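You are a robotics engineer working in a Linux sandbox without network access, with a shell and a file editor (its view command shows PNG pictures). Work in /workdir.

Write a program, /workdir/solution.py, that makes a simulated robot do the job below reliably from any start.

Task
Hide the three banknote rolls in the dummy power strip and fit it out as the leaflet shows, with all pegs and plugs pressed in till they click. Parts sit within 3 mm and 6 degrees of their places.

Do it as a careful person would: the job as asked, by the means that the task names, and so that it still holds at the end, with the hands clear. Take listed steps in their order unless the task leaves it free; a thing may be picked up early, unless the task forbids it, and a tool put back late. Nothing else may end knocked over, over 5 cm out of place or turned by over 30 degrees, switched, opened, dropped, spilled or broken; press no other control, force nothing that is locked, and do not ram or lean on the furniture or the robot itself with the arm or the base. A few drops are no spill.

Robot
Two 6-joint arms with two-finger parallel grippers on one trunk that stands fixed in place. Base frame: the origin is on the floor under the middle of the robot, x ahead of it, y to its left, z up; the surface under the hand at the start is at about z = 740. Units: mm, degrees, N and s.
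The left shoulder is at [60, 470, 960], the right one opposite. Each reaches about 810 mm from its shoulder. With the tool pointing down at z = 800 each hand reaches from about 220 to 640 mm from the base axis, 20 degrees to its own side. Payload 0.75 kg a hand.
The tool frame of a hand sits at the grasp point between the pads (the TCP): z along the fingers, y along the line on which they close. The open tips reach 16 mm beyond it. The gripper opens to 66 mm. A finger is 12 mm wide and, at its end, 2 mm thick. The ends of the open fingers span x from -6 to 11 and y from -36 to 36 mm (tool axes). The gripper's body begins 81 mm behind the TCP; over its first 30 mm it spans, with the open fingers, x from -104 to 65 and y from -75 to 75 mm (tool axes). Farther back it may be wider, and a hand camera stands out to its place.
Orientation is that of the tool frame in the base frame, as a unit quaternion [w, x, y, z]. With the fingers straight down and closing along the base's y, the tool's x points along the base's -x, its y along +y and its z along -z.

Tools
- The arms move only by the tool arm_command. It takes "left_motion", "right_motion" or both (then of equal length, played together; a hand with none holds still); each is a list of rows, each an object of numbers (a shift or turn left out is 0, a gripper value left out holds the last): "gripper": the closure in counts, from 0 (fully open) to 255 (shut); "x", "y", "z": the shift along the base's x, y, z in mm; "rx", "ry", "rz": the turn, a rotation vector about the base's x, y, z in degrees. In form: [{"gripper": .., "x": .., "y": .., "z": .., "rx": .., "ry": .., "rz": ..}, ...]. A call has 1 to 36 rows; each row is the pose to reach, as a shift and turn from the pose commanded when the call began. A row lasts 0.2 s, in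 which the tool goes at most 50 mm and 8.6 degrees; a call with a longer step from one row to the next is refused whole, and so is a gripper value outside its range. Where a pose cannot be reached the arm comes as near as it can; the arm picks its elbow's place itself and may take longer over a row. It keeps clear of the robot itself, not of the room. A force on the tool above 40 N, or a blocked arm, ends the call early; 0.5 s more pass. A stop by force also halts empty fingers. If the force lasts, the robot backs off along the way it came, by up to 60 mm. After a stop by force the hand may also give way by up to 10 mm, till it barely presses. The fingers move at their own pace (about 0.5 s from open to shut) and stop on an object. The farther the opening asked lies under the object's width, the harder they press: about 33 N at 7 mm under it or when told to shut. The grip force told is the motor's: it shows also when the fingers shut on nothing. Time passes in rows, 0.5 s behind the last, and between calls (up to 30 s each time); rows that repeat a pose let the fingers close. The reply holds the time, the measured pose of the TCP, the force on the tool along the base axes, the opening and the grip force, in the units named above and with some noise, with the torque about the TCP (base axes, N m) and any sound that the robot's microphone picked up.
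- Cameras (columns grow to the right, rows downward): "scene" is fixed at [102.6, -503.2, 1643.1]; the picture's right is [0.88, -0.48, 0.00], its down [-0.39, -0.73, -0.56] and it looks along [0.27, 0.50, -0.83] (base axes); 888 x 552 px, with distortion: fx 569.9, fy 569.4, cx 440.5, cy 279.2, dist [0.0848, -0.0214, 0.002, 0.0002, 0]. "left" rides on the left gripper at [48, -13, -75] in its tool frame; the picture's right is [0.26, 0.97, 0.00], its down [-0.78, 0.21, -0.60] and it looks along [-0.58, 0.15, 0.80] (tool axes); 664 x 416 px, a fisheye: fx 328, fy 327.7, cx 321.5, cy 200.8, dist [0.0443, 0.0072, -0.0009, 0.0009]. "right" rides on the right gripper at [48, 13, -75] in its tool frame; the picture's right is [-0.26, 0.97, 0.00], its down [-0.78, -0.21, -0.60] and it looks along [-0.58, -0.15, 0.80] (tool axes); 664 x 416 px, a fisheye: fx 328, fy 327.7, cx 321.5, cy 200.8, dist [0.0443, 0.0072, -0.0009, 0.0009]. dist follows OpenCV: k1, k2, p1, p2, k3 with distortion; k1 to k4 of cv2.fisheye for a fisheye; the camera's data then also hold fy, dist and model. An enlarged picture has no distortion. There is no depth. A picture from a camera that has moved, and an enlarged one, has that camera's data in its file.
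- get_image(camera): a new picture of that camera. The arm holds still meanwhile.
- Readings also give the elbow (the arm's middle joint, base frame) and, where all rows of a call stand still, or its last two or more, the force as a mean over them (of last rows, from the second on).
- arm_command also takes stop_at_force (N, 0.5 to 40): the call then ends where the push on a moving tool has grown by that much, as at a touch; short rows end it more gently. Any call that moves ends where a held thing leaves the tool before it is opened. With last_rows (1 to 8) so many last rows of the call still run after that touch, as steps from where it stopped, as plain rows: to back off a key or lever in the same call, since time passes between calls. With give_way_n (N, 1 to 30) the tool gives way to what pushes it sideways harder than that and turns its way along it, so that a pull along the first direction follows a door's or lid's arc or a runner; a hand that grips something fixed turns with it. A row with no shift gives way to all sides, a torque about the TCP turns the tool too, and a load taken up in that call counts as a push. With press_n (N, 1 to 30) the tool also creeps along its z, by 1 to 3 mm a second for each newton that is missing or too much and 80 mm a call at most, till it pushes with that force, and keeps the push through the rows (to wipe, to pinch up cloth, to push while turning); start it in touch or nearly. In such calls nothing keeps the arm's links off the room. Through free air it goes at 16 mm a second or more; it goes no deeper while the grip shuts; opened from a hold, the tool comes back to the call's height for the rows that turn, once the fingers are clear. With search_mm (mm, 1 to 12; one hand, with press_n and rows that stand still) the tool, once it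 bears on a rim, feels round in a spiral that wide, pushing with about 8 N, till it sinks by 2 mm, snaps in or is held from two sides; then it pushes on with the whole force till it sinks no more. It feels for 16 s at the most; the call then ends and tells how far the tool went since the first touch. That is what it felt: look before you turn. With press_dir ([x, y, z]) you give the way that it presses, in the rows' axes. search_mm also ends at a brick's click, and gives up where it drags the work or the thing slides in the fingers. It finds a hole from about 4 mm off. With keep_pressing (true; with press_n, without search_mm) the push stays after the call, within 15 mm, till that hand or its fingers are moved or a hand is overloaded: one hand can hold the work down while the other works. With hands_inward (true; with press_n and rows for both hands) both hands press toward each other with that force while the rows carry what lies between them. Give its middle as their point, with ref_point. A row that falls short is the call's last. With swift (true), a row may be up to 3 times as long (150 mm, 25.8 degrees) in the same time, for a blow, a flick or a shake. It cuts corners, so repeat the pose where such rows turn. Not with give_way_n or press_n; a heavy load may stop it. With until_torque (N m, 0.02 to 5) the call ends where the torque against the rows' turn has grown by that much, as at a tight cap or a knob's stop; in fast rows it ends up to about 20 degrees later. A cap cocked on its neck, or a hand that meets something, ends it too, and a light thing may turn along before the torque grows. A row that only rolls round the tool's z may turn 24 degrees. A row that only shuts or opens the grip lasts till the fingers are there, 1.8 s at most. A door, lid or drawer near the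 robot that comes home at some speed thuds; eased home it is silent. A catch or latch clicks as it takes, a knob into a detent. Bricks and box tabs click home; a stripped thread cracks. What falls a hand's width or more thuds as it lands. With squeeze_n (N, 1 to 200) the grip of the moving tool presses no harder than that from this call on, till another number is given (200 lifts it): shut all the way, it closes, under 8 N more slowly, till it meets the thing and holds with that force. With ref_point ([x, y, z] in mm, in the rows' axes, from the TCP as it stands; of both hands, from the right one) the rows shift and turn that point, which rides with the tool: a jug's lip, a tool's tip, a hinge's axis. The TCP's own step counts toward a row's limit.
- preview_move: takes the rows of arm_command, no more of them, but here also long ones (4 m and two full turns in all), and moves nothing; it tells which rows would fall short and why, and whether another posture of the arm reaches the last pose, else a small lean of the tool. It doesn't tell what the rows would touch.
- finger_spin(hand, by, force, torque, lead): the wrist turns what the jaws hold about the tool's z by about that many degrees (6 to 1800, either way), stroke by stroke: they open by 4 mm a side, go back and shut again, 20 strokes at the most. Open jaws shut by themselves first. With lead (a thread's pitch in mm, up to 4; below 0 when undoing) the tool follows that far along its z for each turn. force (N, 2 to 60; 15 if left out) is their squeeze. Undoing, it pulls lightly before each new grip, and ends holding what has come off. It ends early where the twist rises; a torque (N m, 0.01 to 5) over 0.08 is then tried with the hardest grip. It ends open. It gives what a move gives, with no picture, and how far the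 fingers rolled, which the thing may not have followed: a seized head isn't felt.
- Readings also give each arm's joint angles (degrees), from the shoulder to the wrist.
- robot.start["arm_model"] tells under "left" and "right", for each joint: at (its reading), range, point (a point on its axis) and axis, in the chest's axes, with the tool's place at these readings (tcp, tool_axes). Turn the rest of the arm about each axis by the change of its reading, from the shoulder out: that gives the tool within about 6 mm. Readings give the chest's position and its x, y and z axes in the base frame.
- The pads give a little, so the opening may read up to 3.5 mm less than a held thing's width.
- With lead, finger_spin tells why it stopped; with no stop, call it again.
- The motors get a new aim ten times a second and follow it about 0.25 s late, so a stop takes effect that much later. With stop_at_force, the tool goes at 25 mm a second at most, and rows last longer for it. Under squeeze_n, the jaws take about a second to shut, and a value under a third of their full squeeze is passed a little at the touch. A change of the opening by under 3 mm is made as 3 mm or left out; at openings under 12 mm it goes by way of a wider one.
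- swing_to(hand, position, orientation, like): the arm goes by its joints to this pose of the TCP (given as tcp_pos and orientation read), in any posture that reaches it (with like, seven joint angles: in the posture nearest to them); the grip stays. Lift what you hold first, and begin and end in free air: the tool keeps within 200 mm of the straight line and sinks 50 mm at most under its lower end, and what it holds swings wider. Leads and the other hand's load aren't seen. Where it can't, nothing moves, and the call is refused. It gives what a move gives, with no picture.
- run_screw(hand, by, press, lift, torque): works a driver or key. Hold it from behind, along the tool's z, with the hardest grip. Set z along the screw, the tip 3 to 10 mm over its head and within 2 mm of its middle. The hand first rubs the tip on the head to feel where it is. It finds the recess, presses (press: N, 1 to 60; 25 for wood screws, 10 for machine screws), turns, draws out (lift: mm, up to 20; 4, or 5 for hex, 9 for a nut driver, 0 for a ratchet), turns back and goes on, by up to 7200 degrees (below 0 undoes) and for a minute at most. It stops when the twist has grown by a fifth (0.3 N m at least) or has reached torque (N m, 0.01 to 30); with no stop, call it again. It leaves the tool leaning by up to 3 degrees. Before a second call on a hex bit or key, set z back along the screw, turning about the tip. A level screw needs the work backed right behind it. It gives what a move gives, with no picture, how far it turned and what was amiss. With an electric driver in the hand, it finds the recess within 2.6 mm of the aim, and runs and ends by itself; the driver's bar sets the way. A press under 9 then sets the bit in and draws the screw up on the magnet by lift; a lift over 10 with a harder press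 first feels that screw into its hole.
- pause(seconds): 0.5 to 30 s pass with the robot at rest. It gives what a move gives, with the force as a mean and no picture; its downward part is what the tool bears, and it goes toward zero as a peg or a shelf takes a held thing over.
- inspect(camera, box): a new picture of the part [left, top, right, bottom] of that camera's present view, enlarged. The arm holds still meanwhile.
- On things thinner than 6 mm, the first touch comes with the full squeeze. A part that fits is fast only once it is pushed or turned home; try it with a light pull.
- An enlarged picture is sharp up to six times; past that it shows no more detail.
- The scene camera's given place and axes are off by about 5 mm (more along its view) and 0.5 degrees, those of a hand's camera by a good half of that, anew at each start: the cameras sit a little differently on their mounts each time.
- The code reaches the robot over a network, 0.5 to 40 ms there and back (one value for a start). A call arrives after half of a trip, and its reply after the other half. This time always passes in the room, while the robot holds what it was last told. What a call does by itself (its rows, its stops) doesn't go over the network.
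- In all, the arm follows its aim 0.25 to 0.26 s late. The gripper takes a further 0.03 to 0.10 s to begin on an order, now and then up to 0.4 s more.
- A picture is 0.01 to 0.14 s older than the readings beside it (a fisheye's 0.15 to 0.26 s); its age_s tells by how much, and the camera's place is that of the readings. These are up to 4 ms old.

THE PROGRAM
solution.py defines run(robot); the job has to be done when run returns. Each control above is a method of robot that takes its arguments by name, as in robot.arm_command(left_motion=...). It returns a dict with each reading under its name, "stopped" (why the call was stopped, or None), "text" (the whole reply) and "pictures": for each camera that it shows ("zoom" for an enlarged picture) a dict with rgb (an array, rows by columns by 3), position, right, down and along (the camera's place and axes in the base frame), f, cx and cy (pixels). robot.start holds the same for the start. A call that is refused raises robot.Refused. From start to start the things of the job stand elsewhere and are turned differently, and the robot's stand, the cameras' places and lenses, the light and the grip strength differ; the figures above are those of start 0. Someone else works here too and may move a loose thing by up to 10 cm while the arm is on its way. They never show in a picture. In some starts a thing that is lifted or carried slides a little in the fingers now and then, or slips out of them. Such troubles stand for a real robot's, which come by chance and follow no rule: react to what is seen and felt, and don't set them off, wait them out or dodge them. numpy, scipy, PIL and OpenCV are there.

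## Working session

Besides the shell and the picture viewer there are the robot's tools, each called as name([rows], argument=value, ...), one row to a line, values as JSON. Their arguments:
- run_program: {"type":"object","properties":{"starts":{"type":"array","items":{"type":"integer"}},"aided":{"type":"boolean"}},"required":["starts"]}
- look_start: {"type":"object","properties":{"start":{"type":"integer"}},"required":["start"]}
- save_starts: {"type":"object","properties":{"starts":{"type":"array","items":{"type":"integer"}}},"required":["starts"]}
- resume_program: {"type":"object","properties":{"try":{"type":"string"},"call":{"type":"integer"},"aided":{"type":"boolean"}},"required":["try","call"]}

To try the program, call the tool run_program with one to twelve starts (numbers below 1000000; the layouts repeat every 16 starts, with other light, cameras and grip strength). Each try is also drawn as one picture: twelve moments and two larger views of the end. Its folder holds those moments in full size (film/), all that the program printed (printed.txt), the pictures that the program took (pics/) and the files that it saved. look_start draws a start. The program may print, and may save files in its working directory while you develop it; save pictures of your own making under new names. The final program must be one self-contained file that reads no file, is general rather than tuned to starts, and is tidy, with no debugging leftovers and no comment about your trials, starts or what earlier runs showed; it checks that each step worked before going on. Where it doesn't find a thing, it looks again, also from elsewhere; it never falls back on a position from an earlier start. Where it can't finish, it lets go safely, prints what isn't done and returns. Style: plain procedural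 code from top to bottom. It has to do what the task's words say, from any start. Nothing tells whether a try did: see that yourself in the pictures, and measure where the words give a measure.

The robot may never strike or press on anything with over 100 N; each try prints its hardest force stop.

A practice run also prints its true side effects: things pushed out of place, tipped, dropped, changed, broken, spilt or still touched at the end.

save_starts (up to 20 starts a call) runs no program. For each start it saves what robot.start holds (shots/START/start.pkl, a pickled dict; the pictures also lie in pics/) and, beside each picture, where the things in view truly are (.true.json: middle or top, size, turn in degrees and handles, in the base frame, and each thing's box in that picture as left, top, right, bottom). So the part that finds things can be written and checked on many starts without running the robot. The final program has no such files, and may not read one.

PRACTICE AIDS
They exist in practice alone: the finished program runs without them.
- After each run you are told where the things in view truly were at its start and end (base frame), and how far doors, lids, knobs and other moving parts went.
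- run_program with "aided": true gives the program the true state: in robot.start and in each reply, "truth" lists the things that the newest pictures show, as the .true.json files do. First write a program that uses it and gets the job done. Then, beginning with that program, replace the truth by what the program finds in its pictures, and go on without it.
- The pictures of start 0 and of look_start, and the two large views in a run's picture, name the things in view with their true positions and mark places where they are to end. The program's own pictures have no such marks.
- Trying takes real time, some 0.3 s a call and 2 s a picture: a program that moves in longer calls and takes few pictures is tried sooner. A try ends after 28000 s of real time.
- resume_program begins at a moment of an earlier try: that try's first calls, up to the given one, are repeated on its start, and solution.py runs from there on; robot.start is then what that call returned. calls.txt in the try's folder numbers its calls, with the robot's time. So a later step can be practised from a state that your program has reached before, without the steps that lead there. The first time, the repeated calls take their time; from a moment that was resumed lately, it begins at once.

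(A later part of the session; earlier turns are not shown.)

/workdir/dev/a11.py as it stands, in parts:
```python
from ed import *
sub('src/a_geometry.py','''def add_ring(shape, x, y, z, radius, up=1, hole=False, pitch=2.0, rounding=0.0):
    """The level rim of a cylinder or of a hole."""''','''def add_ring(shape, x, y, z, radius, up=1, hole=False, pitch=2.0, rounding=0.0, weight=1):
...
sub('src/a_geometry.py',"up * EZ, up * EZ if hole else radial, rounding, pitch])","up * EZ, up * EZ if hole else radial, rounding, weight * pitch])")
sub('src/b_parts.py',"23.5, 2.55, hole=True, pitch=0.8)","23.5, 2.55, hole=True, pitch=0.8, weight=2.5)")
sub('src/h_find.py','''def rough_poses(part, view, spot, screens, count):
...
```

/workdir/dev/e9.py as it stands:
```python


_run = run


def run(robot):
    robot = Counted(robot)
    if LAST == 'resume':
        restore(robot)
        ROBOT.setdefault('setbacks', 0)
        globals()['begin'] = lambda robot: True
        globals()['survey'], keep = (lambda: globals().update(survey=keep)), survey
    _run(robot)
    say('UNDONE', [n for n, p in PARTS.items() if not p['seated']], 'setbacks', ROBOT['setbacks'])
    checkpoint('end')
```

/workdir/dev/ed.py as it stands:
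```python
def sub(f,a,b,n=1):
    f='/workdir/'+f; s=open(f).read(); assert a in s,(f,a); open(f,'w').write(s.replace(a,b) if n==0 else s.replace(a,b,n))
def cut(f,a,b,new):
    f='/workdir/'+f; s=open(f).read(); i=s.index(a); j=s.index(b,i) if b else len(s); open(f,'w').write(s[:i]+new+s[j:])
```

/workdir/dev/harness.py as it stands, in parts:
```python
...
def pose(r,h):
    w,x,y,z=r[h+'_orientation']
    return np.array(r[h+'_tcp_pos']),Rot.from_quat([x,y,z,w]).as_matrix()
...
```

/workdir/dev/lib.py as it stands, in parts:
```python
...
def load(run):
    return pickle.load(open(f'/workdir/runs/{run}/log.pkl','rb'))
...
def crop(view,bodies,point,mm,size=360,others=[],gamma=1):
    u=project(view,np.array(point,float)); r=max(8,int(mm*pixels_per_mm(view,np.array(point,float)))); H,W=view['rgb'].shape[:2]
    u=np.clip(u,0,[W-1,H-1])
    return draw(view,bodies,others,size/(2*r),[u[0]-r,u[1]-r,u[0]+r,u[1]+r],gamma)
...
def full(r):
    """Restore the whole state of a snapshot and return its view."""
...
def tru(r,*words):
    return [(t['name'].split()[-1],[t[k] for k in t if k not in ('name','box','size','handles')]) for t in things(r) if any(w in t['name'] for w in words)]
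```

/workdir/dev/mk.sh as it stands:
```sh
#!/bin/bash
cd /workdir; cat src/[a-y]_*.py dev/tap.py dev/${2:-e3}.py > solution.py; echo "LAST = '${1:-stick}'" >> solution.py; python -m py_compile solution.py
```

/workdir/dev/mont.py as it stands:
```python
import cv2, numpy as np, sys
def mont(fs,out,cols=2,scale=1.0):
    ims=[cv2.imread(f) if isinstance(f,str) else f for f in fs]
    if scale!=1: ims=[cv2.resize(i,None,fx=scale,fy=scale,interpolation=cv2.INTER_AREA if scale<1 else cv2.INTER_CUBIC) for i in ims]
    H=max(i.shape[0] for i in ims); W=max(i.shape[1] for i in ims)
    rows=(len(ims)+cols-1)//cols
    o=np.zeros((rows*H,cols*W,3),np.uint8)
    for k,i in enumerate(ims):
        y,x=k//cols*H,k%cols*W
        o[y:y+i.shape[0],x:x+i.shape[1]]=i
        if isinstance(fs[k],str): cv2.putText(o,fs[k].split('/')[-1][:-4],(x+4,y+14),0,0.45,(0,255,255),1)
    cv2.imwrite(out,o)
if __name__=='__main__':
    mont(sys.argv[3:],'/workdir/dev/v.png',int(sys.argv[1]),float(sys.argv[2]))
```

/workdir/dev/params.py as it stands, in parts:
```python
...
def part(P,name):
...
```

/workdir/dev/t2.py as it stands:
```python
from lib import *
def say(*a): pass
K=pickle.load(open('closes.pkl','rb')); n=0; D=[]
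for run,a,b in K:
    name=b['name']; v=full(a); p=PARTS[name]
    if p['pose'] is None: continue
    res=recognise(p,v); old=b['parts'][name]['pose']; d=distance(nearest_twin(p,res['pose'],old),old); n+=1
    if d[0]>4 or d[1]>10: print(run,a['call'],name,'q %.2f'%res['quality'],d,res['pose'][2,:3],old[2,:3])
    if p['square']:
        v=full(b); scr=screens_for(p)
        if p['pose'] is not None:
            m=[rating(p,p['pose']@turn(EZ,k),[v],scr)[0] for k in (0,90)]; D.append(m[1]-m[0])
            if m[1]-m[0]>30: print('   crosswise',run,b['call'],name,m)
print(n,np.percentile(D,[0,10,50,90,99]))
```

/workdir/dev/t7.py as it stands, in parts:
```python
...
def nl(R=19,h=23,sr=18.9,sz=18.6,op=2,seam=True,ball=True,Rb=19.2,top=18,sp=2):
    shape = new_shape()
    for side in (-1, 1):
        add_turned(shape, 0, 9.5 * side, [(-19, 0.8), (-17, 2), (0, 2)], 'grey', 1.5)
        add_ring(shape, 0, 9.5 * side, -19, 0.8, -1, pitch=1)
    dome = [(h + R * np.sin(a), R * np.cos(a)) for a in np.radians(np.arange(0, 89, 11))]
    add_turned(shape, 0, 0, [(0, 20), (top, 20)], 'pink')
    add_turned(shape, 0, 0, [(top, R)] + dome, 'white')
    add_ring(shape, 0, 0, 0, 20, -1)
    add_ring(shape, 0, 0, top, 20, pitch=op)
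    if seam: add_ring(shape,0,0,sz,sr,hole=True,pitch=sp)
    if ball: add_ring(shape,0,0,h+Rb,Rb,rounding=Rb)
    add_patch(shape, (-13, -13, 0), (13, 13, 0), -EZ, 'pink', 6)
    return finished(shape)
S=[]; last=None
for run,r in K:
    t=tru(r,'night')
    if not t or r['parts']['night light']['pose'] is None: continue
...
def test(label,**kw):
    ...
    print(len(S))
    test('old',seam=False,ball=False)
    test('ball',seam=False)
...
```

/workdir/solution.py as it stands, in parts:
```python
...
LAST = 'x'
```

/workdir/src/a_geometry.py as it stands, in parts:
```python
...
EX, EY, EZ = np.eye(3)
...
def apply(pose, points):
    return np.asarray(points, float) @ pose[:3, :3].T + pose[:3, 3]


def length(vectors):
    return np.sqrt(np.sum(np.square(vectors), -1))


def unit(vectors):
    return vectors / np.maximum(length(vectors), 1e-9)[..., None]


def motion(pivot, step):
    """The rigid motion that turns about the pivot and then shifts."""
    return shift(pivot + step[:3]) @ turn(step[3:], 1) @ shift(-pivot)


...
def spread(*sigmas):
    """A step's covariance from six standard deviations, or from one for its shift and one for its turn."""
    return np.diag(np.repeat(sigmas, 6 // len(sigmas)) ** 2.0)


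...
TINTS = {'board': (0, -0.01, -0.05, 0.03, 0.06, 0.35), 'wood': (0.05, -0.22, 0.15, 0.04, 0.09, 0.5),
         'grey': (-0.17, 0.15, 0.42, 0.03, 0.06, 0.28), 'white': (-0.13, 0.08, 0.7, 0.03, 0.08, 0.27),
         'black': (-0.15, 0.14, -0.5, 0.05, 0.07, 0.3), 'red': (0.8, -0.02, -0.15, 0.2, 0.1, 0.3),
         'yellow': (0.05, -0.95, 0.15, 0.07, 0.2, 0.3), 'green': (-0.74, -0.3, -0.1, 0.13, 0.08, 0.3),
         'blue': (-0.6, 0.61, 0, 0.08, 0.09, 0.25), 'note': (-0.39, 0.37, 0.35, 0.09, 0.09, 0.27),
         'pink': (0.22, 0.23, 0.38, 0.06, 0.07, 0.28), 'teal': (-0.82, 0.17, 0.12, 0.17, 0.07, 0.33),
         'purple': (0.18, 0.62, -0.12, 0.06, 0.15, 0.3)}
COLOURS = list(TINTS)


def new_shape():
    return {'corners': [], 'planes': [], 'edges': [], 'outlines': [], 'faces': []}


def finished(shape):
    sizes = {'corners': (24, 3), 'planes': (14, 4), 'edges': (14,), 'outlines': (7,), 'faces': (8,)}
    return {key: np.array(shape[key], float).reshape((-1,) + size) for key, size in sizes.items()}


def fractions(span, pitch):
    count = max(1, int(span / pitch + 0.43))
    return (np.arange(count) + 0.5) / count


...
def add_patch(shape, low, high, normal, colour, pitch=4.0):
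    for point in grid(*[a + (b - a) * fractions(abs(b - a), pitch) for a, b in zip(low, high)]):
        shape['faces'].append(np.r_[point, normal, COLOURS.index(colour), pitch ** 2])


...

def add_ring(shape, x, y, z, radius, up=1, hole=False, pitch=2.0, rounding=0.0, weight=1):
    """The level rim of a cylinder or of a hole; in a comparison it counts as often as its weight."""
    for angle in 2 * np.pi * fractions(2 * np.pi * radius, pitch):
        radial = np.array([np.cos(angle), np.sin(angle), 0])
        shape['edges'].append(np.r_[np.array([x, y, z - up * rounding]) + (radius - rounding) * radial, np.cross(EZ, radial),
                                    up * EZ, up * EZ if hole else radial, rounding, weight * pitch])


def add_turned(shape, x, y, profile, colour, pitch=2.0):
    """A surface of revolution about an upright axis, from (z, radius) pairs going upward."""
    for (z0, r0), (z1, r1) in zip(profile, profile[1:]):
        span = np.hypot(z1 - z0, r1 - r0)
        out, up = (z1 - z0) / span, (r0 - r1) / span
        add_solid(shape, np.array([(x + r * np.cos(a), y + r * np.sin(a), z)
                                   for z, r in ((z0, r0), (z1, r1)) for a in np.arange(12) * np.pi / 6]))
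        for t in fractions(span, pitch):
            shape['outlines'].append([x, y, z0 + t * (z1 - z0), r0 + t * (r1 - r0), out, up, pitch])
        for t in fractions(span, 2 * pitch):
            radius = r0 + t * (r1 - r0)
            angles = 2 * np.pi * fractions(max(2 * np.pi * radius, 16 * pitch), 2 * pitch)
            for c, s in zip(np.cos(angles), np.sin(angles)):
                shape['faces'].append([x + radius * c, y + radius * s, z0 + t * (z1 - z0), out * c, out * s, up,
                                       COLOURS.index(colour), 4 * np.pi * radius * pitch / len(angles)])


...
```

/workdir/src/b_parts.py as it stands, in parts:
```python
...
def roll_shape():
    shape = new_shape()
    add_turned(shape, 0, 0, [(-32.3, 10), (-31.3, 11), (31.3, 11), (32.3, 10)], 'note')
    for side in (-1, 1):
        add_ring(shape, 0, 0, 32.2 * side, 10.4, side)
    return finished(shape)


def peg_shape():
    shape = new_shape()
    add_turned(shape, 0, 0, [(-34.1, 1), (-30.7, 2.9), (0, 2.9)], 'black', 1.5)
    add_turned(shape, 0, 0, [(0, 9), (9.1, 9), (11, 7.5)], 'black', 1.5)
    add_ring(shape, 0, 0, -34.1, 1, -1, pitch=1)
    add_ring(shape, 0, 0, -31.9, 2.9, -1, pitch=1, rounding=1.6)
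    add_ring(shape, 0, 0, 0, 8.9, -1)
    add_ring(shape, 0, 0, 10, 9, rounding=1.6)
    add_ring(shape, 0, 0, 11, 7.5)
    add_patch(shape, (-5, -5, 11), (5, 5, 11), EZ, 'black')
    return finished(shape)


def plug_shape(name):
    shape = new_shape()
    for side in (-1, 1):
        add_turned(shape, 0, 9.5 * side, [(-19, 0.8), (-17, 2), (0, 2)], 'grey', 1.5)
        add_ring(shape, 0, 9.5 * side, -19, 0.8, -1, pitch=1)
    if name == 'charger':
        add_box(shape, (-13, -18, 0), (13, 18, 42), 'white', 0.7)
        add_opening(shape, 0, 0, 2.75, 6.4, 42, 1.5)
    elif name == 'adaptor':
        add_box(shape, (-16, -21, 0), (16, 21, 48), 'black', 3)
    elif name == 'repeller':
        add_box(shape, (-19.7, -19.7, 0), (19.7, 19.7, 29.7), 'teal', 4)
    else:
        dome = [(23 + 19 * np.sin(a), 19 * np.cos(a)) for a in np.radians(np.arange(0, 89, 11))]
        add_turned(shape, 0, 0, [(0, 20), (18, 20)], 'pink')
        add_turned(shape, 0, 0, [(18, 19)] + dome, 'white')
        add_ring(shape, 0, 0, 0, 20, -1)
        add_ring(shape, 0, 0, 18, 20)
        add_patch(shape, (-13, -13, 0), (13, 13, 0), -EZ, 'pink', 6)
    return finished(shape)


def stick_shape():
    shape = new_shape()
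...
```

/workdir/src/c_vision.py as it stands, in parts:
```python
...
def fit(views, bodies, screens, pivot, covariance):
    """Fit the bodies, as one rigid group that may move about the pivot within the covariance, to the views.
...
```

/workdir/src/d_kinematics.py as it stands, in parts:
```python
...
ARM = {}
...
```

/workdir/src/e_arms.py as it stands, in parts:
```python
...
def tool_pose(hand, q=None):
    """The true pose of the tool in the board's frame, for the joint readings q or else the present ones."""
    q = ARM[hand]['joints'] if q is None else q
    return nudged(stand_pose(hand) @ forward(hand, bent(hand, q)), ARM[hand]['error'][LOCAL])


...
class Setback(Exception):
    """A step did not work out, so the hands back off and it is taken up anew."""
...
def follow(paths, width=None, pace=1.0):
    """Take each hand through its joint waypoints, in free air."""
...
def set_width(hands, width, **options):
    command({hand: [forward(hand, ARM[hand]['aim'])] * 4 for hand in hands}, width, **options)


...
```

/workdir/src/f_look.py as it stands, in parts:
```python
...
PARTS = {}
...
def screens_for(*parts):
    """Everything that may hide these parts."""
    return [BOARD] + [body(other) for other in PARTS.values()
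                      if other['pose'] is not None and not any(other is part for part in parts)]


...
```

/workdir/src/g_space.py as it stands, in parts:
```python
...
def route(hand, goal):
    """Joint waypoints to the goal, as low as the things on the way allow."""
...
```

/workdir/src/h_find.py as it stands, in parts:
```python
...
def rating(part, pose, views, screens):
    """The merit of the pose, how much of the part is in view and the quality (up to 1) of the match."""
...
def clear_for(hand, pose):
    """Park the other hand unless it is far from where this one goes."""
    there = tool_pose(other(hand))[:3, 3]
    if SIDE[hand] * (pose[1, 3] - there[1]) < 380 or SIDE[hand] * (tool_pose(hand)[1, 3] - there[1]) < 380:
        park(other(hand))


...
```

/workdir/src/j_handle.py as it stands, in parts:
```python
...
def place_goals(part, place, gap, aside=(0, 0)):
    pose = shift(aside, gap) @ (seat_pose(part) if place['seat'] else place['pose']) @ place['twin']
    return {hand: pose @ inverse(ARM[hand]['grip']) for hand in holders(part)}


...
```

View /workdir/dev/v.png

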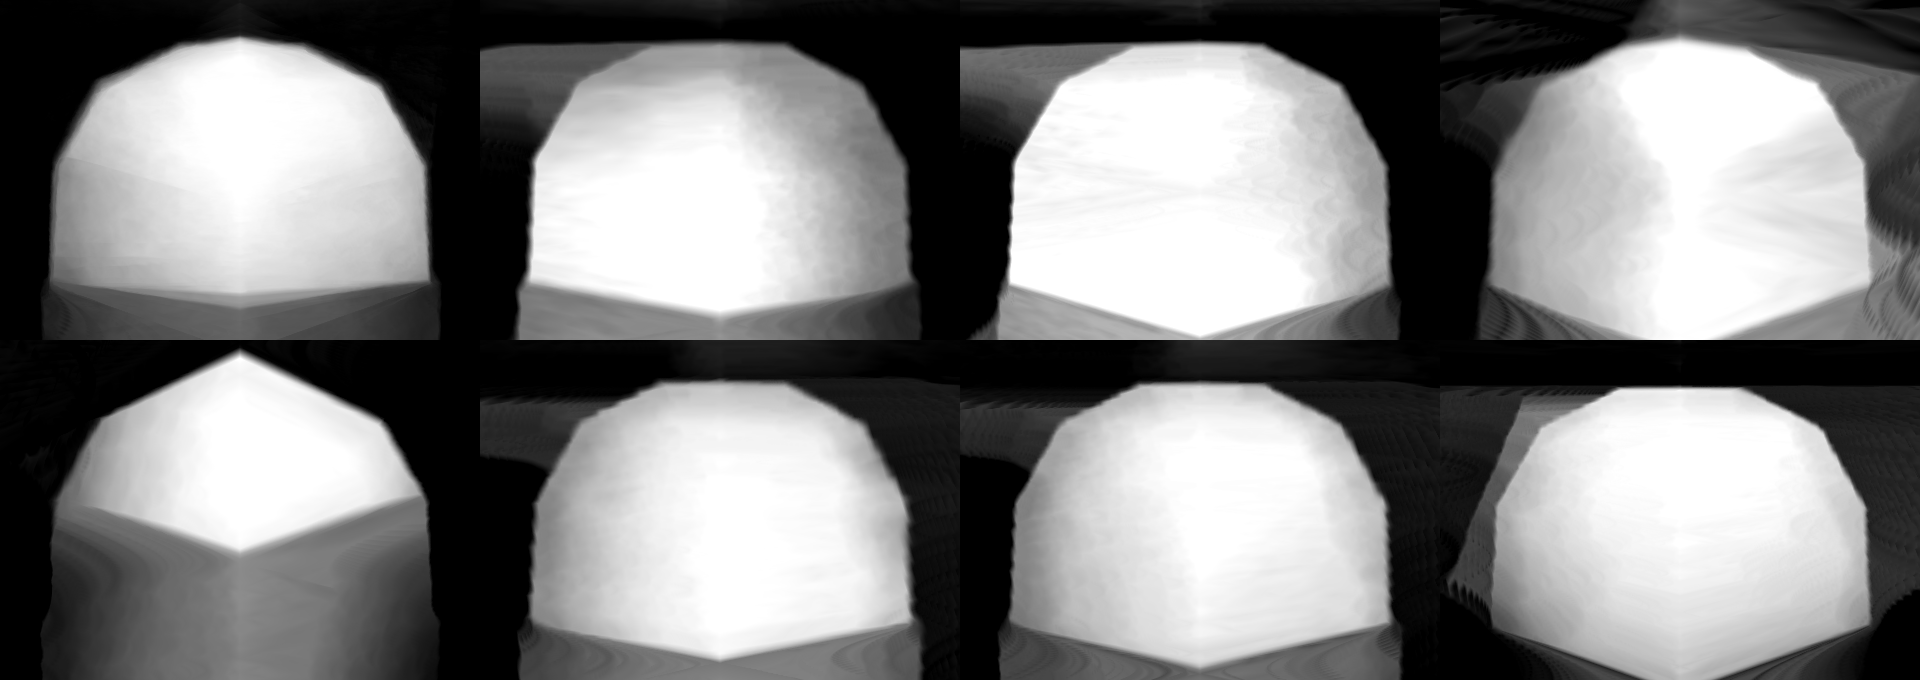

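```bash
cd /workdir/dev; export OMP_NUM_THREADS=1; cat > a17.py <<'E'
from ed import *
import re
A='src/a_geometry.py'; B='src/b_parts.py'
cut(A,'def add_ring','def add_turned','''def add_ring(shape, x, y, z, radius, slants=RIM, pitch=2.0, rounding=0.0, weight=1):
    """A level ring where two faces meet, whose normals rise by the slants; in a comparison it counts as often as its weight."""
    for angle in 2 * np.pi * fractions(2 * np.pi * radius, pitch):
        radial = np.array([np.cos(angle), np.sin(angle), 0])
        a, b = (np.cos(slant) * radial + np.sin(slant) * EZ for slant in np.radians(slants))
        centre = (x, y, z) + radius * radial - rounding * (a + b) / (1 + a @ b)
        shape['edges'].append(np.r_[centre, np.cross(EZ, radial), a, b, rounding, weight * pitch])


''')
sub(A,"COLOURS = list(TINTS)\n","COLOURS = list(TINTS)\nRIM, FOOT, HOLE = (90, 0), (-90, 0), (90, 90)\n")
sub(B,"hole=True","HOLE",0)
sub(B,"10.4, side)","10.4, (90 * side, 0))")
sub(B,"-34.1, 1, -1,","-34.1, 1, FOOT,")
sub(B,"2.9, -1,","2.9, FOOT,")
sub(B,"8.9, -1)","8.9, FOOT)")
sub(B,"0.8, -1,","0.8, FOOT,")
cut(B,"        dome = [","    return finished(shape)\n\n\ndef stick","""        add_turned(shape, 0, 0, [(0, 20), (18, 20)], 'pink')
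        add_turned(shape, 0, 0, [(18, 19), (30, 18.6), (37.7, 14.3), (41.8, 6.5)], 'white')
        add_ring(shape, 0, 0, 0, 20, FOOT)
        add_ring(shape, 0, 0, 18, 20)
        for z, radius, slants in ((30, 18.6, (2, 29)), (37.7, 14.3, (29, 62)), (41.8, 6.5, (62, 90))):
            add_ring(shape, 0, 0, z, radius, slants, rounding=1.6)
        add_patch(shape, (-13, -13, 0), (13, 13, 0), -EZ, 'pink', 6)
        add_patch(shape, (-5, -5, 41.8), (5, 5, 41.8), EZ, 'white')
""")
E
python a17.py; grep -n add_ring ../src/*.py | cut -c1-140; python - <<'E'
s=open('t7.py').read()
i=s.index('def nl('); j=s.index('S=[]')
s=s[:i]+'''def nl(sr=19,sz=18.1,op=2,seam=True,sp=2,d=0,orad=20):
    shape = new_shape()
    for side in (-1, 1):
        add_turned(shape, 0, 9.5 * side, [(-19, 0.8), (-17, 2), (0, 2)], 'grey', 1.5)
        add_ring(shape, 0, 9.5 * side, -19, 0.8, FOOT, pitch=1)
    add_turned(shape, 0, 0, [(0, 20), (18, 20)], 'pink')
    add_turned(shape, 0, 0, [(18, 19), (30, 18.6+d), (37.7, 14.3+d), (41.8, 6.5)], 'white')
    add_ring(shape, 0, 0, 0, 20, FOOT)
    add_ring(shape, 0, 0, 18, orad,pitch=op)
    for z, radius, slants in ((30, 18.6+d, (2, 29)), (37.7, 14.3+d, (29, 62)), (41.8, 6.5, (62, 90))):
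        add_ring(shape, 0, 0, z, radius, slants, rounding=1.6)
    if seam: add_ring(shape,0,0,sz,sr,HOLE,pitch=sp)
    add_patch(shape, (-13, -13, 0), (13, 13, 0), -EZ, 'pink', 6)
    add_patch(shape, (-5, -5, 41.8), (5, 5, 41.8), EZ, 'white')
    return finished(shape)
'''+s[j:]
i=s.index("    test('old'")
s=s[:i]+'''    test('noseam',seam=False)
    test('seam')
    test('seam op4',op=4)
    test('noseam 19.5',seam=False,orad=19.6)
'''
open('t7.py','w').write(s)
E
time python t7.py
```

```text
../src/a_geometry.py:157:def add_ring(shape, x, y, z, radius, slants=RIM, pitch=2.0, rounding=0.0, weight=1):
../src/b_parts.py:37:        add_ring(shape, 0, PEG_HOLE * side, BASE_TOP, 3.4, HOLE)
../src/b_parts.py:42:            add_ring(shape, x, y + 9.5 * side, 20, 3, HOLE)
../src/b_parts.py:45:        add_ring(shape, x, y, 35, 3.8, HOLE)
../src/b_parts.py:65:        add_ring(shape, 0, side * PEG_HOLE, top, 3.7, HOLE)
../src/b_parts.py:92:            add_ring(shape, 0, 9.5 * side, 23.5, 2.55, HOLE, pitch=0.8, weight=2.5)
../src/b_parts.py:100:        add_ring(shape, 0, 0, 32.2 * side, 10.4, (90 * side, 0))
../src/b_parts.py:108:    add_ring(shape, 0, 0, -34.1, 1, FOOT, pitch=1)
../src/b_parts.py:109:    add_ring(shape, 0, 0, -31.9, 2.9, FOOT, pitch=1, rounding=1.6)
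../src/b_parts.py:110:    add_ring(shape, 0, 0, 0, 8.9, FOOT)
../src/b_parts.py:111:    add_ring(shape, 0, 0, 10, 9, rounding=1.6)
../src/b_parts.py:112:    add_ring(shape, 0, 0, 11, 7.5)
../src/b_parts.py:121:        add_ring(shape, 0, 9.5 * side, -19, 0.8, FOOT, pitch=1)
../src/b_parts.py:132:        add_ring(shape, 0, 0, 0, 20, FOOT)
../src/b_parts.py:133:        add_ring(shape, 0, 0, 18, 20)
../src/b_parts.py:135:            add_ring(shape, 0, 0, z, radius, slants, rounding=1.6)
223
noseam {'load': '82 rms 3.01 mean -0.19', 'watch': '84 rms 3.18 mean 1.39', 'at': '57 rms 2.37 mean 0.67'} q 0.925 [('_start0', 982, 'a', 0, 10), ('_start1', 966, 'l', 2, 12), ('start10', 231, 'l', 90, -7), ('_start5', 1749, 'w', 0, 9), ('start11', 836, 'w', 4, 6), ('start11', 839, 'a', 4, 9), ('start14', 942, 'l', 97, -5), ('start14', 976, 'w', 5, 4), ('start14', 1000, 'a', 5, 5), ('start14', 1024, 'a', 4, 6), ('start14', 1048, 'a', 4, 6), ('start14', 1050, 'w', 4, 7), ('_start5', 994, 'w', 2, 4), ('_start6', 840, 'l', 97, -4), ('_start7', 1011, 'w', 0, 13), ('_start9', 820, 'l', 97, -11), ('_start9', 853, 'w', 4, 10), ('start17', 1000, 'l', 2, 8), ('start18', 894, 'w', 0, 9), ('start19', 973, 'l', 0, 4), ('start19', 1094, 'w', 2, 7), ('start24', 883, 'l', 2, 5), ('start24', 919, 'w', 4, 6), ('start25', 789, 'l', 97, -10), ('start25', 791, 'l', 9, -5), ('start25', 1028, 'l', 90, -5), ('start25', 1062, 'w', 4, 7), ('start26', 229, 'l', 90, -6), ('start29', 963, 'w', 1, 10)]
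seam {'load': '82 rms 2.62 mean -0.33', 'watch': '84 rms 2.16 mean 0.70', 'at': '57 rms 0.94 mean 0.09'} q 0.937 [('_start0', 982, 'a', 0, 5), ('_start1', 966, 'l', 2, 17), ('start10', 231, 'l', 90, -6), ('start11', 836, 'w', 4, 6), ('start14', 976, 'w', 5, 4), ('_start7', 1011, 'w', 0, 5), ('_start9', 853, 'w', 4, 10), ('start17', 1034, 'w', 0, 5), ('start19', 1094, 'w', 2, 7), ('start20', 934, 'w', 2, 5), ('start24', 919, 'w', 4, 9), ('start25', 789, 'l', 97, -10), ('start25', 791, 'l', 9, -6), ('start25', 1028, 'l', 90, -5), ('start26', 229, 'l', 90, -5), ('start29', 963, 'w', 1, 5)]
seam op4 {'load': '82 rms 2.54 mean -0.30', 'watch': '84 rms 1.00 mean 0.25', 'at': '57 rms 0.72 mean 0.00'} q 0.937 [('_start1', 966, 'l', 2, 17), ('start10', 231, 'l', 90, -5), ('start14', 942, 'l', 97, -5), ('start17', 1034, 'w', 0, 6), ('start25', 789, 'l', 97, -10), ('start25', 791, 'l', 9, -6), ('start26', 229, 'l', 90, -5)]
noseam 19.5 {'load': '82 rms 2.63 mean -0.25', 'watch': '84 rms 2.49 mean 1.01', 'at': '57 rms 2.05 mean 0.72'} q 0.924 [('_start0', 982, 'a', 0, 6), ('_start1', 966, 'l', 2, 15), ('start10', 231, 'l', 90, -4), ('_start2', 727, 'w', 2, 6), ('_start5', 1749, 'w', 0, 6), ('start11', 836, 'w', 4, 4), ('start11', 839, 'a', 4, 6), ('start14', 942, 'l', 97, -6), ('start14', 1000, 'a', 5, 5), ('start14', 1048, 'a', 4, 6), ('start14', 1071, 'a', 4, 7), ('_start5', 994, 'w', 2, 6), ('_start6', 840, 'l', 97, -5), ('_start7', 1011, 'w', 0, 10), ('_start9', 853, 'w', 4, 8), ('start18', 894, 'w', 0, 5), ('start20', 934, 'w', 2, 5), ('start24', 919, 'w', 4, 7), ('start24', 922, 'a', 4, 6), ('start25', 789, 'l', 97, -9), ('start25', 998, 'l', 89, -5), ('start25', 1028, 'l', 90, -4), ('start26', 229, 'l', 90, -4)]
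real	1m30.295s
user	1m22.985s
sys	0m5.900s
```

```bash
cd /workdir/dev; export OMP_NUM_THREADS=1; python - <<'E'
s=open('t7.py').read()
s=s.replace("d=0,orad=20)","d=0,orad=20,oz=18,rnd=0)").replace("add_ring(shape, 0, 0, 18, orad,pitch=op)","add_ring(shape, 0, 0, oz, orad,pitch=op,rounding=rnd)")
i=s.index("    test('noseam'")
s=s[:i]+'''    test('round',rnd=1.6,oz=18.2,orad=20.1)
    test('round op3',rnd=1.6,oz=18.2,orad=20.1,op=3)
    test('op6',op=6)
    test('op4 sp1.5',op=4,sp=1.5)
    test('op4 sr18.8',op=4,sr=18.8)
    test('op4 sr19.2',op=4,sr=19.2)
    test('op4 d-.2',op=4,d=-.2)
'''
open('t7.py','w').write(s)
E
time python t7.py
```

```text
223
round {'load': '82 rms 2.39 mean -0.58', 'watch': '84 rms 1.60 mean 0.51', 'at': '57 rms 0.77 mean 0.02'} q 0.935 [('_start1', 966, 'l', 2, 12), ('start10', 231, 'l', 90, -6), ('_start5', 1033, 'l', 97, -4), ('start14', 942, 'l', 97, -6), ('start14', 976, 'w', 5, 4), ('_start5', 994, 'w', 2, 5), ('_start9', 853, 'w', 4, 5), ('start17', 1034, 'w', 0, 6), ('start25', 789, 'l', 97, -10), ('start25', 791, 'l', 9, -6), ('start25', 1028, 'l', 90, -5), ('start25', 1062, 'w', 4, 7), ('start26', 229, 'l', 90, -5), ('start29', 963, 'w', 1, 5)]
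round op3 {'load': '82 rms 2.43 mean -0.55', 'watch': '84 rms 1.41 mean 0.31', 'at': '57 rms 0.59 mean 0.07'} q 0.936 [('_start1', 966, 'l', 2, 13), ('start10', 231, 'l', 90, -5), ('_start5', 1022, 'w', 97, -4), ('start14', 942, 'l', 97, -6), ('_start6', 840, 'l', 97, -4), ('start17', 1034, 'w', 0, 5), ('start25', 789, 'l', 97, -10), ('start25', 791, 'l', 9, -5), ('start25', 1062, 'w', 4, 7), ('start26', 229, 'l', 90, -5)]
op6 {'load': '82 rms 2.61 mean -0.35', 'watch': '84 rms 1.11 mean 0.33', 'at': '57 rms 0.83 mean -0.07'} q 0.936 [('_start1', 966, 'l', 2, 17), ('start10', 231, 'l', 90, -5), ('start14', 942, 'l', 97, -6), ('_start7', 1011, 'w', 0, 5), ('start25', 789, 'l', 97, -10), ('start25', 791, 'l', 9, -6), ('start26', 229, 'l', 90, -5), ('start29', 963, 'w', 1, 5)]
op4 sp1.5 {'load': '82 rms 2.64 mean -0.35', 'watch': '84 rms 0.89 mean 0.21', 'at': '57 rms 0.72 mean -0.02'} q 0.937 [('_start1', 966, 'l', 2, 18), ('start10', 231, 'l', 90, -5), ('_start5', 1033, 'l', 97, -4), ('start14', 942, 'l', 97, -6), ('start14', 976, 'w', 5, 4), ('_start7', 1011, 'w', 0, 5), ('start25', 789, 'l', 97, -10), ('start25', 791, 'l', 9, -5), ('start26', 229, 'l', 90, -5)]
op4 sr18.8 {'load': '82 rms 2.30 mean -0.47', 'watch': '84 rms 0.78 mean -0.04', 'at': '57 rms 0.61 mean -0.29'} q 0.931 [('_start1', 966, 'l', 2, 14), ('start10', 231, 'l', 90, -5), ('start14', 942, 'l', 97, -6), ('start25', 789, 'l', 97, -9), ('start25', 791, 'l', 9, -6), ('start26', 229, 'l', 90, -5)]
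op4 sr19.2 {'load': '82 rms 2.26 mean -0.18', 'watch': '84 rms 1.38 mean 0.62', 'at': '57 rms 1.04 mean 0.13'} q 0.930 [('_start1', 966, 'l', 2, 14), ('start10', 231, 'l', 90, -4), ('start14', 942, 'l', 97, -4), ('_start7', 1011, 'w', 0, 4), ('_start9', 853, 'w', 4, 6), ('start17', 1034, 'w', 0, 4), ('start22', 802, 'l', 97, -4), ('start25', 789, 'l', 97, -8), ('start25', 791, 'l', 9, -4), ('start25', 1062, 'w', 4, 5), ('start26', 229, 'l', 90, -5), ('start29', 963, 'w', 1, 5)]
op4 d-.2 {'load': '82 rms 2.32 mean -0.54', 'watch': '84 rms 1.43 mean 0.38', 'at': '57 rms 0.73 mean -0.27'} q 0.935 [('_start1', 966, 'l', 2, 13), ('start10', 231, 'l', 90, -4), ('_start5', 1033, 'l', 97, -4), ('start14', 942, 'l', 97, -6), ('start14', 976, 'w', 5, 4), ('_start5', 994, 'w', 2, 4), ('_start9', 853, 'w', 4, 5), ('start17', 1034, 'w', 0, 6), ('start18', 894, 'w', 0, 4), ('start25', 789, 'l', 97, -10), ('start25', 791, 'l', 9, -6), ('start26', 229, 'l', 90, -5), ('start29', 963, 'w', 1, 5)]
real	2m38.249s
user	2m26.981s
sys	0m9.736s
```

```bash
cd /workdir/dev; export OMP_NUM_THREADS=1; cat > a18.py <<'E'
from ed import *
sub('src/b_parts.py',"        add_ring(shape, 0, 0, 18, 20)\n","        add_ring(shape, 0, 0, 18, 20, pitch=4)\n        add_ring(shape, 0, 0, 18.1, 18.9, HOLE, 1.6)\n")
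E
python a18.py; cat > t8.py <<'E'
from t7 import *
ims=[]
for run,r in K:
    if (run[-7:],r['call']) in [('_start1', 966),('start10', 231),('start14', 942),('start25', 789),('start25', 791),('start26', 229),('start25',796),('start29',937)]:
        v=full(r); p=PARTS['night light']; sh=p['shape']; pose=p['pose']; c=apply(pose,(0,0,20)); t0=np.degrees(np.arccos(pose[2,2]))
        for k in range(3):
            st=fit([v],[(sh,pose)],screens_for(p),c,spread(1.2,4))[0]; pose=motion(c,st)@pose
        print(run,r['call'],'%.1f -> %.1f'%(t0,np.degrees(np.arccos(pose[2,2]))),tru(r,'night')[0][1][2],rating(p,pose,[v],screens_for(p)))
        ims.append(crop(v,[(sh,pose)],c,30,450,screens_for(p),.7))
mont(ims,'v.png',4,1)
E
python t8.py
```

```text
027_start1 966 15.3 -> 16.1 2 (np.float64(1526.117317201891), np.float64(0.998647796724287), np.float64(0.9490113442200745))
027_start10 231 86.8 -> 83.9 90 (np.float64(1364.113230699682), np.float64(0.9637050144267209), np.float64(0.8732076073918946))
028_start14 942 94.8 -> 91.4 97 (np.float64(1096.9350578679396), np.float64(0.9829087506317525), np.float64(0.6954298877057093))
029_start25 789 89.1 -> 87.4 97 (np.float64(1439.1922252897557), np.float64(0.9649223144368796), np.float64(0.9102863630697026))
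029_start25 791 1.1 -> 2.7 9 (np.float64(1466.209531007259), np.float64(0.9648071533657999), np.float64(0.9319224901918459))
029_start25 796 0.7 -> 3.7 8 (np.float64(1505.2834194129505), np.float64(0.9620762655582906), np.float64(0.9426972104218885))
029_start26 229 86.8 -> 85.7 90 (np.float64(1332.5197389001603), np.float64(0.958198603443535), np.float64(0.8762008789344682))
029_start29 937 1.1 -> 1.0 1 (np.float64(1738.4112089234548), np.float64(0.9513650605467774), np.float64(0.9605853133468197))
```

View /workdir/dev/v.png

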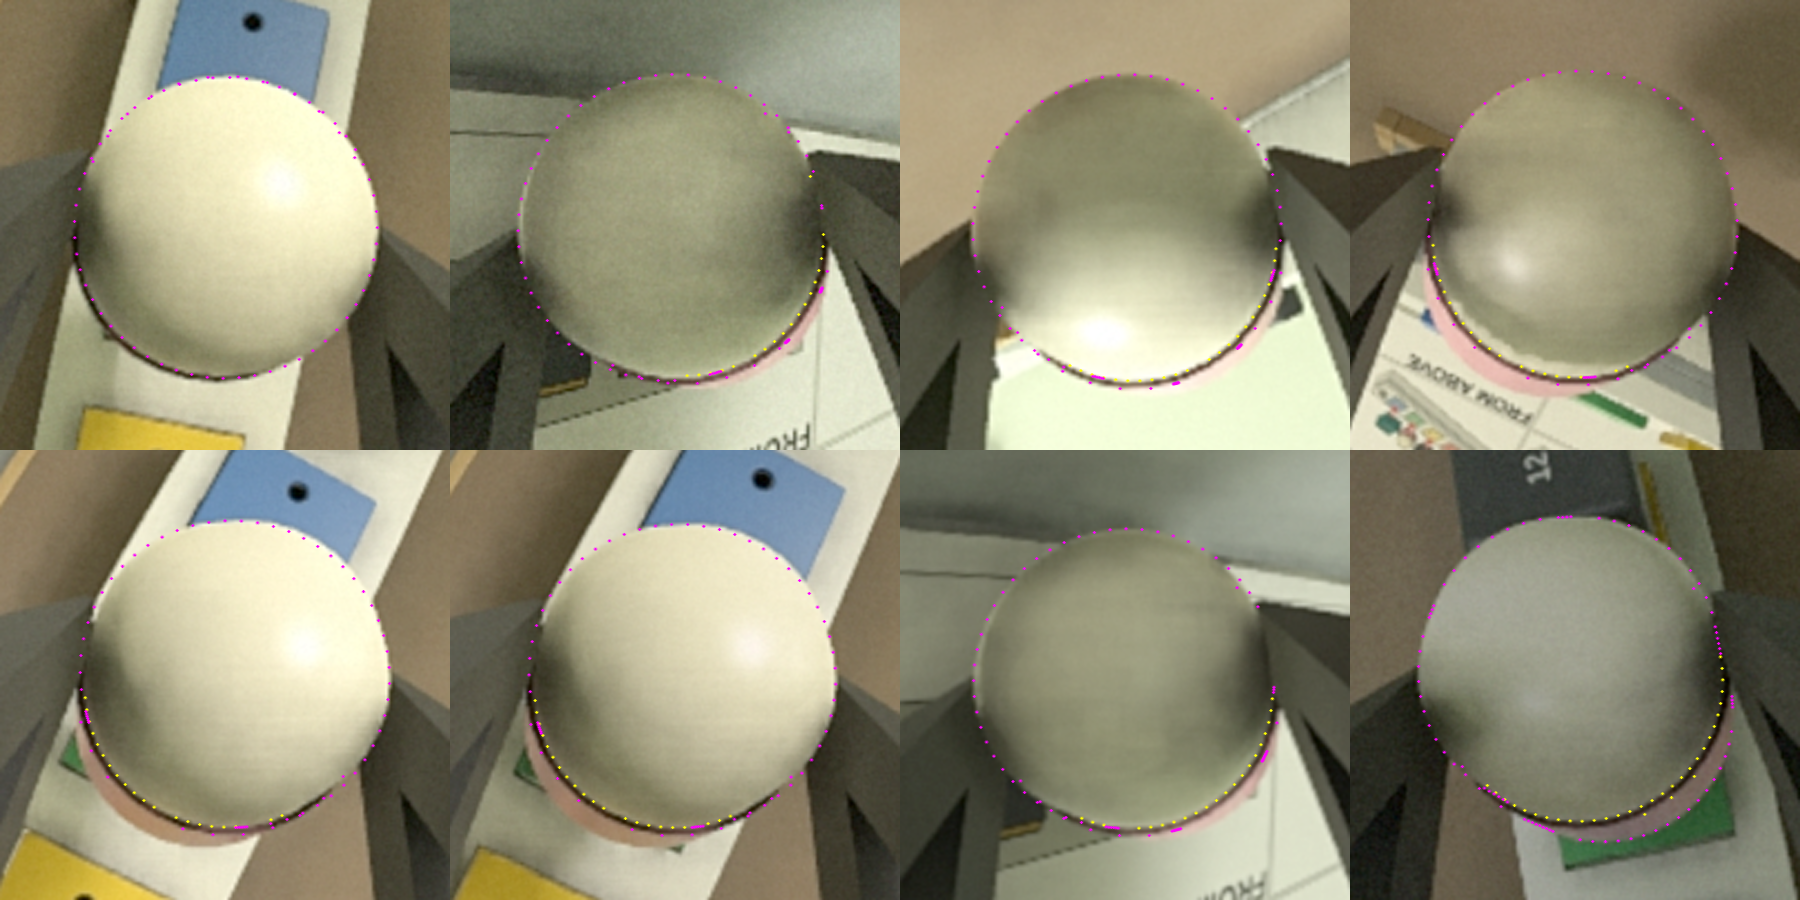

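```bash
cd /workdir/dev; export OMP_NUM_THREADS=1; cat > t10.py <<'E'
from lib import *
import re,collections
K=pickle.load(open('nl.pkl','rb')); A=collections.OrderedDict()
for run,r in K:
    p=r['parts']['night light']['pose']
    if r['tag']=='load' and p[2,2]>.95 and abs(p[1,3]+54)<8:
        s=unit(r['view']['pose'][:3,3]-apply(p,(0,0,20))); A.setdefault(run,[]).append((round(np.degrees(np.arccos(s@p[:3,2]))),tru(r,'night')[0][1][2]))
for run,a in A.items():
    L=open('../runs/%s/log.txt'%run).read(); sec=''.join(s for s in L.split('=== ') if s.split('\n')[0].find('night light')>0)
    print(run,a[0],a[-1],len(a),re.findall(r'settle (\d)',sec),sec.count('thumb'),sec.count('SETBACK'))
E
python t10.py
```

```text
027_start0 (36, 2) (37, 3) 4 ['0'] 0 0
027_start1 (8, 2) (41, 1) 5 ['0'] 0 5
027_start10 (33, 2) (34, 2) 4 ['0'] 0 0
027_start2 (26, 1) (26, 3) 4 ['0'] 0 0
027_start3 (42, 1) (43, 3) 4 ['0'] 0 0
027_start4 (25, 3) (30, 3) 4 ['0'] 0 0
027_start5 (32, 6) (14, 3) 52 ['0', '1', '2', '3', '4', '5', '6', '7', '8', '0', '1', '2', '3', '4', '5', '6', '7', '8', '0', '1', '2', '3', '4', '5', '6', '7', '8', '0', '1', '2', '3', '4', '5', '6', '7', '8', '0', '1', '2', '3', '4', '5', '6', '7', '8', '0', '1', '2', '3', '4', '5', '6', '7', '8', '0'] 0 6
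028_start11 (13, 2) (13, 3) 4 ['0'] 1 0
028_start12 (23, 0) (24, 0) 4 ['0'] 0 0
028_start14 (15, 3) (16, 1) 4 ['0'] 5 0
028_start15 (31, 1) (31, 1) 4 ['0'] 0 0
028_start5 (24, 0) (23, 1) 4 ['0'] 0 0
028_start6 (15, 2) (15, 1) 4 ['0'] 0 0
028_start7 (23, 1) (25, 4) 5 ['0', '1'] 0 0
028_start8 (40, 1) (40, 1) 5 ['0', '1', '2'] 0 0
028_start9 (23, 2) (23, 2) 4 ['0'] 1 0
029_start16 (38, 3) (38, 2) 4 ['0'] 0 0
029_start17 (25, 2) (26, 2) 4 ['0'] 0 0
029_start18 (23, 2) (23, 0) 4 ['0'] 0 0
029_start19 (37, 0) (12, 1) 9 ['0', '1', '2', '3', '0'] 0 1
029_start20 (26, 1) (27, 3) 5 ['0', '1', '2'] 0 0
029_start21 (37, 2) (37, 1) 4 ['0'] 0 0
029_start22 (15, 1) (15, 3) 4 ['0'] 0 0
029_start24 (20, 2) (21, 0) 4 ['0'] 1 0
029_start25 (15, 9) (18, 2) 19 ['0', '1', '2', '3', '4', '5', '6', '7', '8', '0', '1', '2', '3', '4', '5', '0'] 2 3
029_start26 (25, 1) (26, 1) 4 ['0'] 0 0
029_start29 (22, 1) (22, 0) 4 ['0'] 0 0
```

```bash
cd /workdir/dev; export OMP_NUM_THREADS=1; sed -i 's/recognise(p,v)/recognise(p,[v])/' t2.py; python t2.py | tail -12; cat e9.py > e10.py; cat >> e10.py <<'E'


PATIENCE = 9000
DICE = np.random.default_rng(int(os.getcwd().split('start')[-1].split('_')[0]))
_hover = hover


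def hover(part, place, depth):
    if part['sites'] and LAST != 'resume' and not part.get('tested') and DICE.random() < 0.45:
        part['tested'] = True
        (hand, goal), = place_goals(part, place, depth + 30).items()
        clear_for(hand, goal)
        path = np.array([ARM[hand]['joints']] + route(hand, goal))
        spans = np.r_[0, np.cumsum(length(np.diff(path, axis=0)) + 1e-6)]
        at = min(1, DICE.uniform(0.05, 1.25)) * spans[-1]
        follow({hand: list(path[1:][spans[1:] < at]) + [np.array([np.interp(at, spans, c) for c in path.T])]})
        say('   DROP', part['name'], at / spans[-1], (tool_pose(hand) @ ARM[hand]['grip'])[:3, 3])
        try:
            set_width([hand], min(66, ARM[hand]['width'] + 10))
            set_width([hand], 0)
        except Setback:
            set_width([hand], 0)
        raise Setback('it slipped out of the fingers')
    _hover(part, place, depth)
E
./mk.sh x e10 && echo built
```

```text
028_start6 363 blue socket q 0.90 [ 4.42 89.98] [-0.  0.  1.] [-0.08  0.04  1.  ]
   crosswise 028_start6 365 blue socket [np.float64(1328.7979824964139), np.float64(1427.0411202613927)]
028_start7 1072 stick q 0.77 [4.19 5.72] [-0.02  0.11  0.99] [-0.    0.01  1.  ]
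028_start8 364 blue socket q 0.93 [ 4.72 11.7 ] [ 0.16 -0.13  0.98] [-0. -0.  1.]
   crosswise 028_start8 1058 repeller [np.float64(528.8037584981356), np.float64(565.4596160666997)]
   crosswise 028_start8 1113 repeller [np.float64(552.6887394744213), np.float64(584.394529653738)]
   crosswise 028_start8 1133 repeller [np.float64(736.3033041809258), np.float64(768.3365931612803)]
   crosswise 028_start9 331 blue socket [np.float64(-2077.6806022517726), np.float64(-2011.976878693074)]
028_start9 447 yellow socket q 0.97 [4.34 8.6 ] [ 0.15 -0.07  0.99] [-0.   -0.06  1.  ]
   crosswise 028_start9 1068 repeller [np.float64(923.9203073444813), np.float64(956.9134022735313)]
028_start9 1248 stick q 0.92 [4.48 7.26] [-0. -0.  1.] [0.   0.12 0.99]
325 [-1108.42  -886.34  -731.14     1.14    81.97]
built
```

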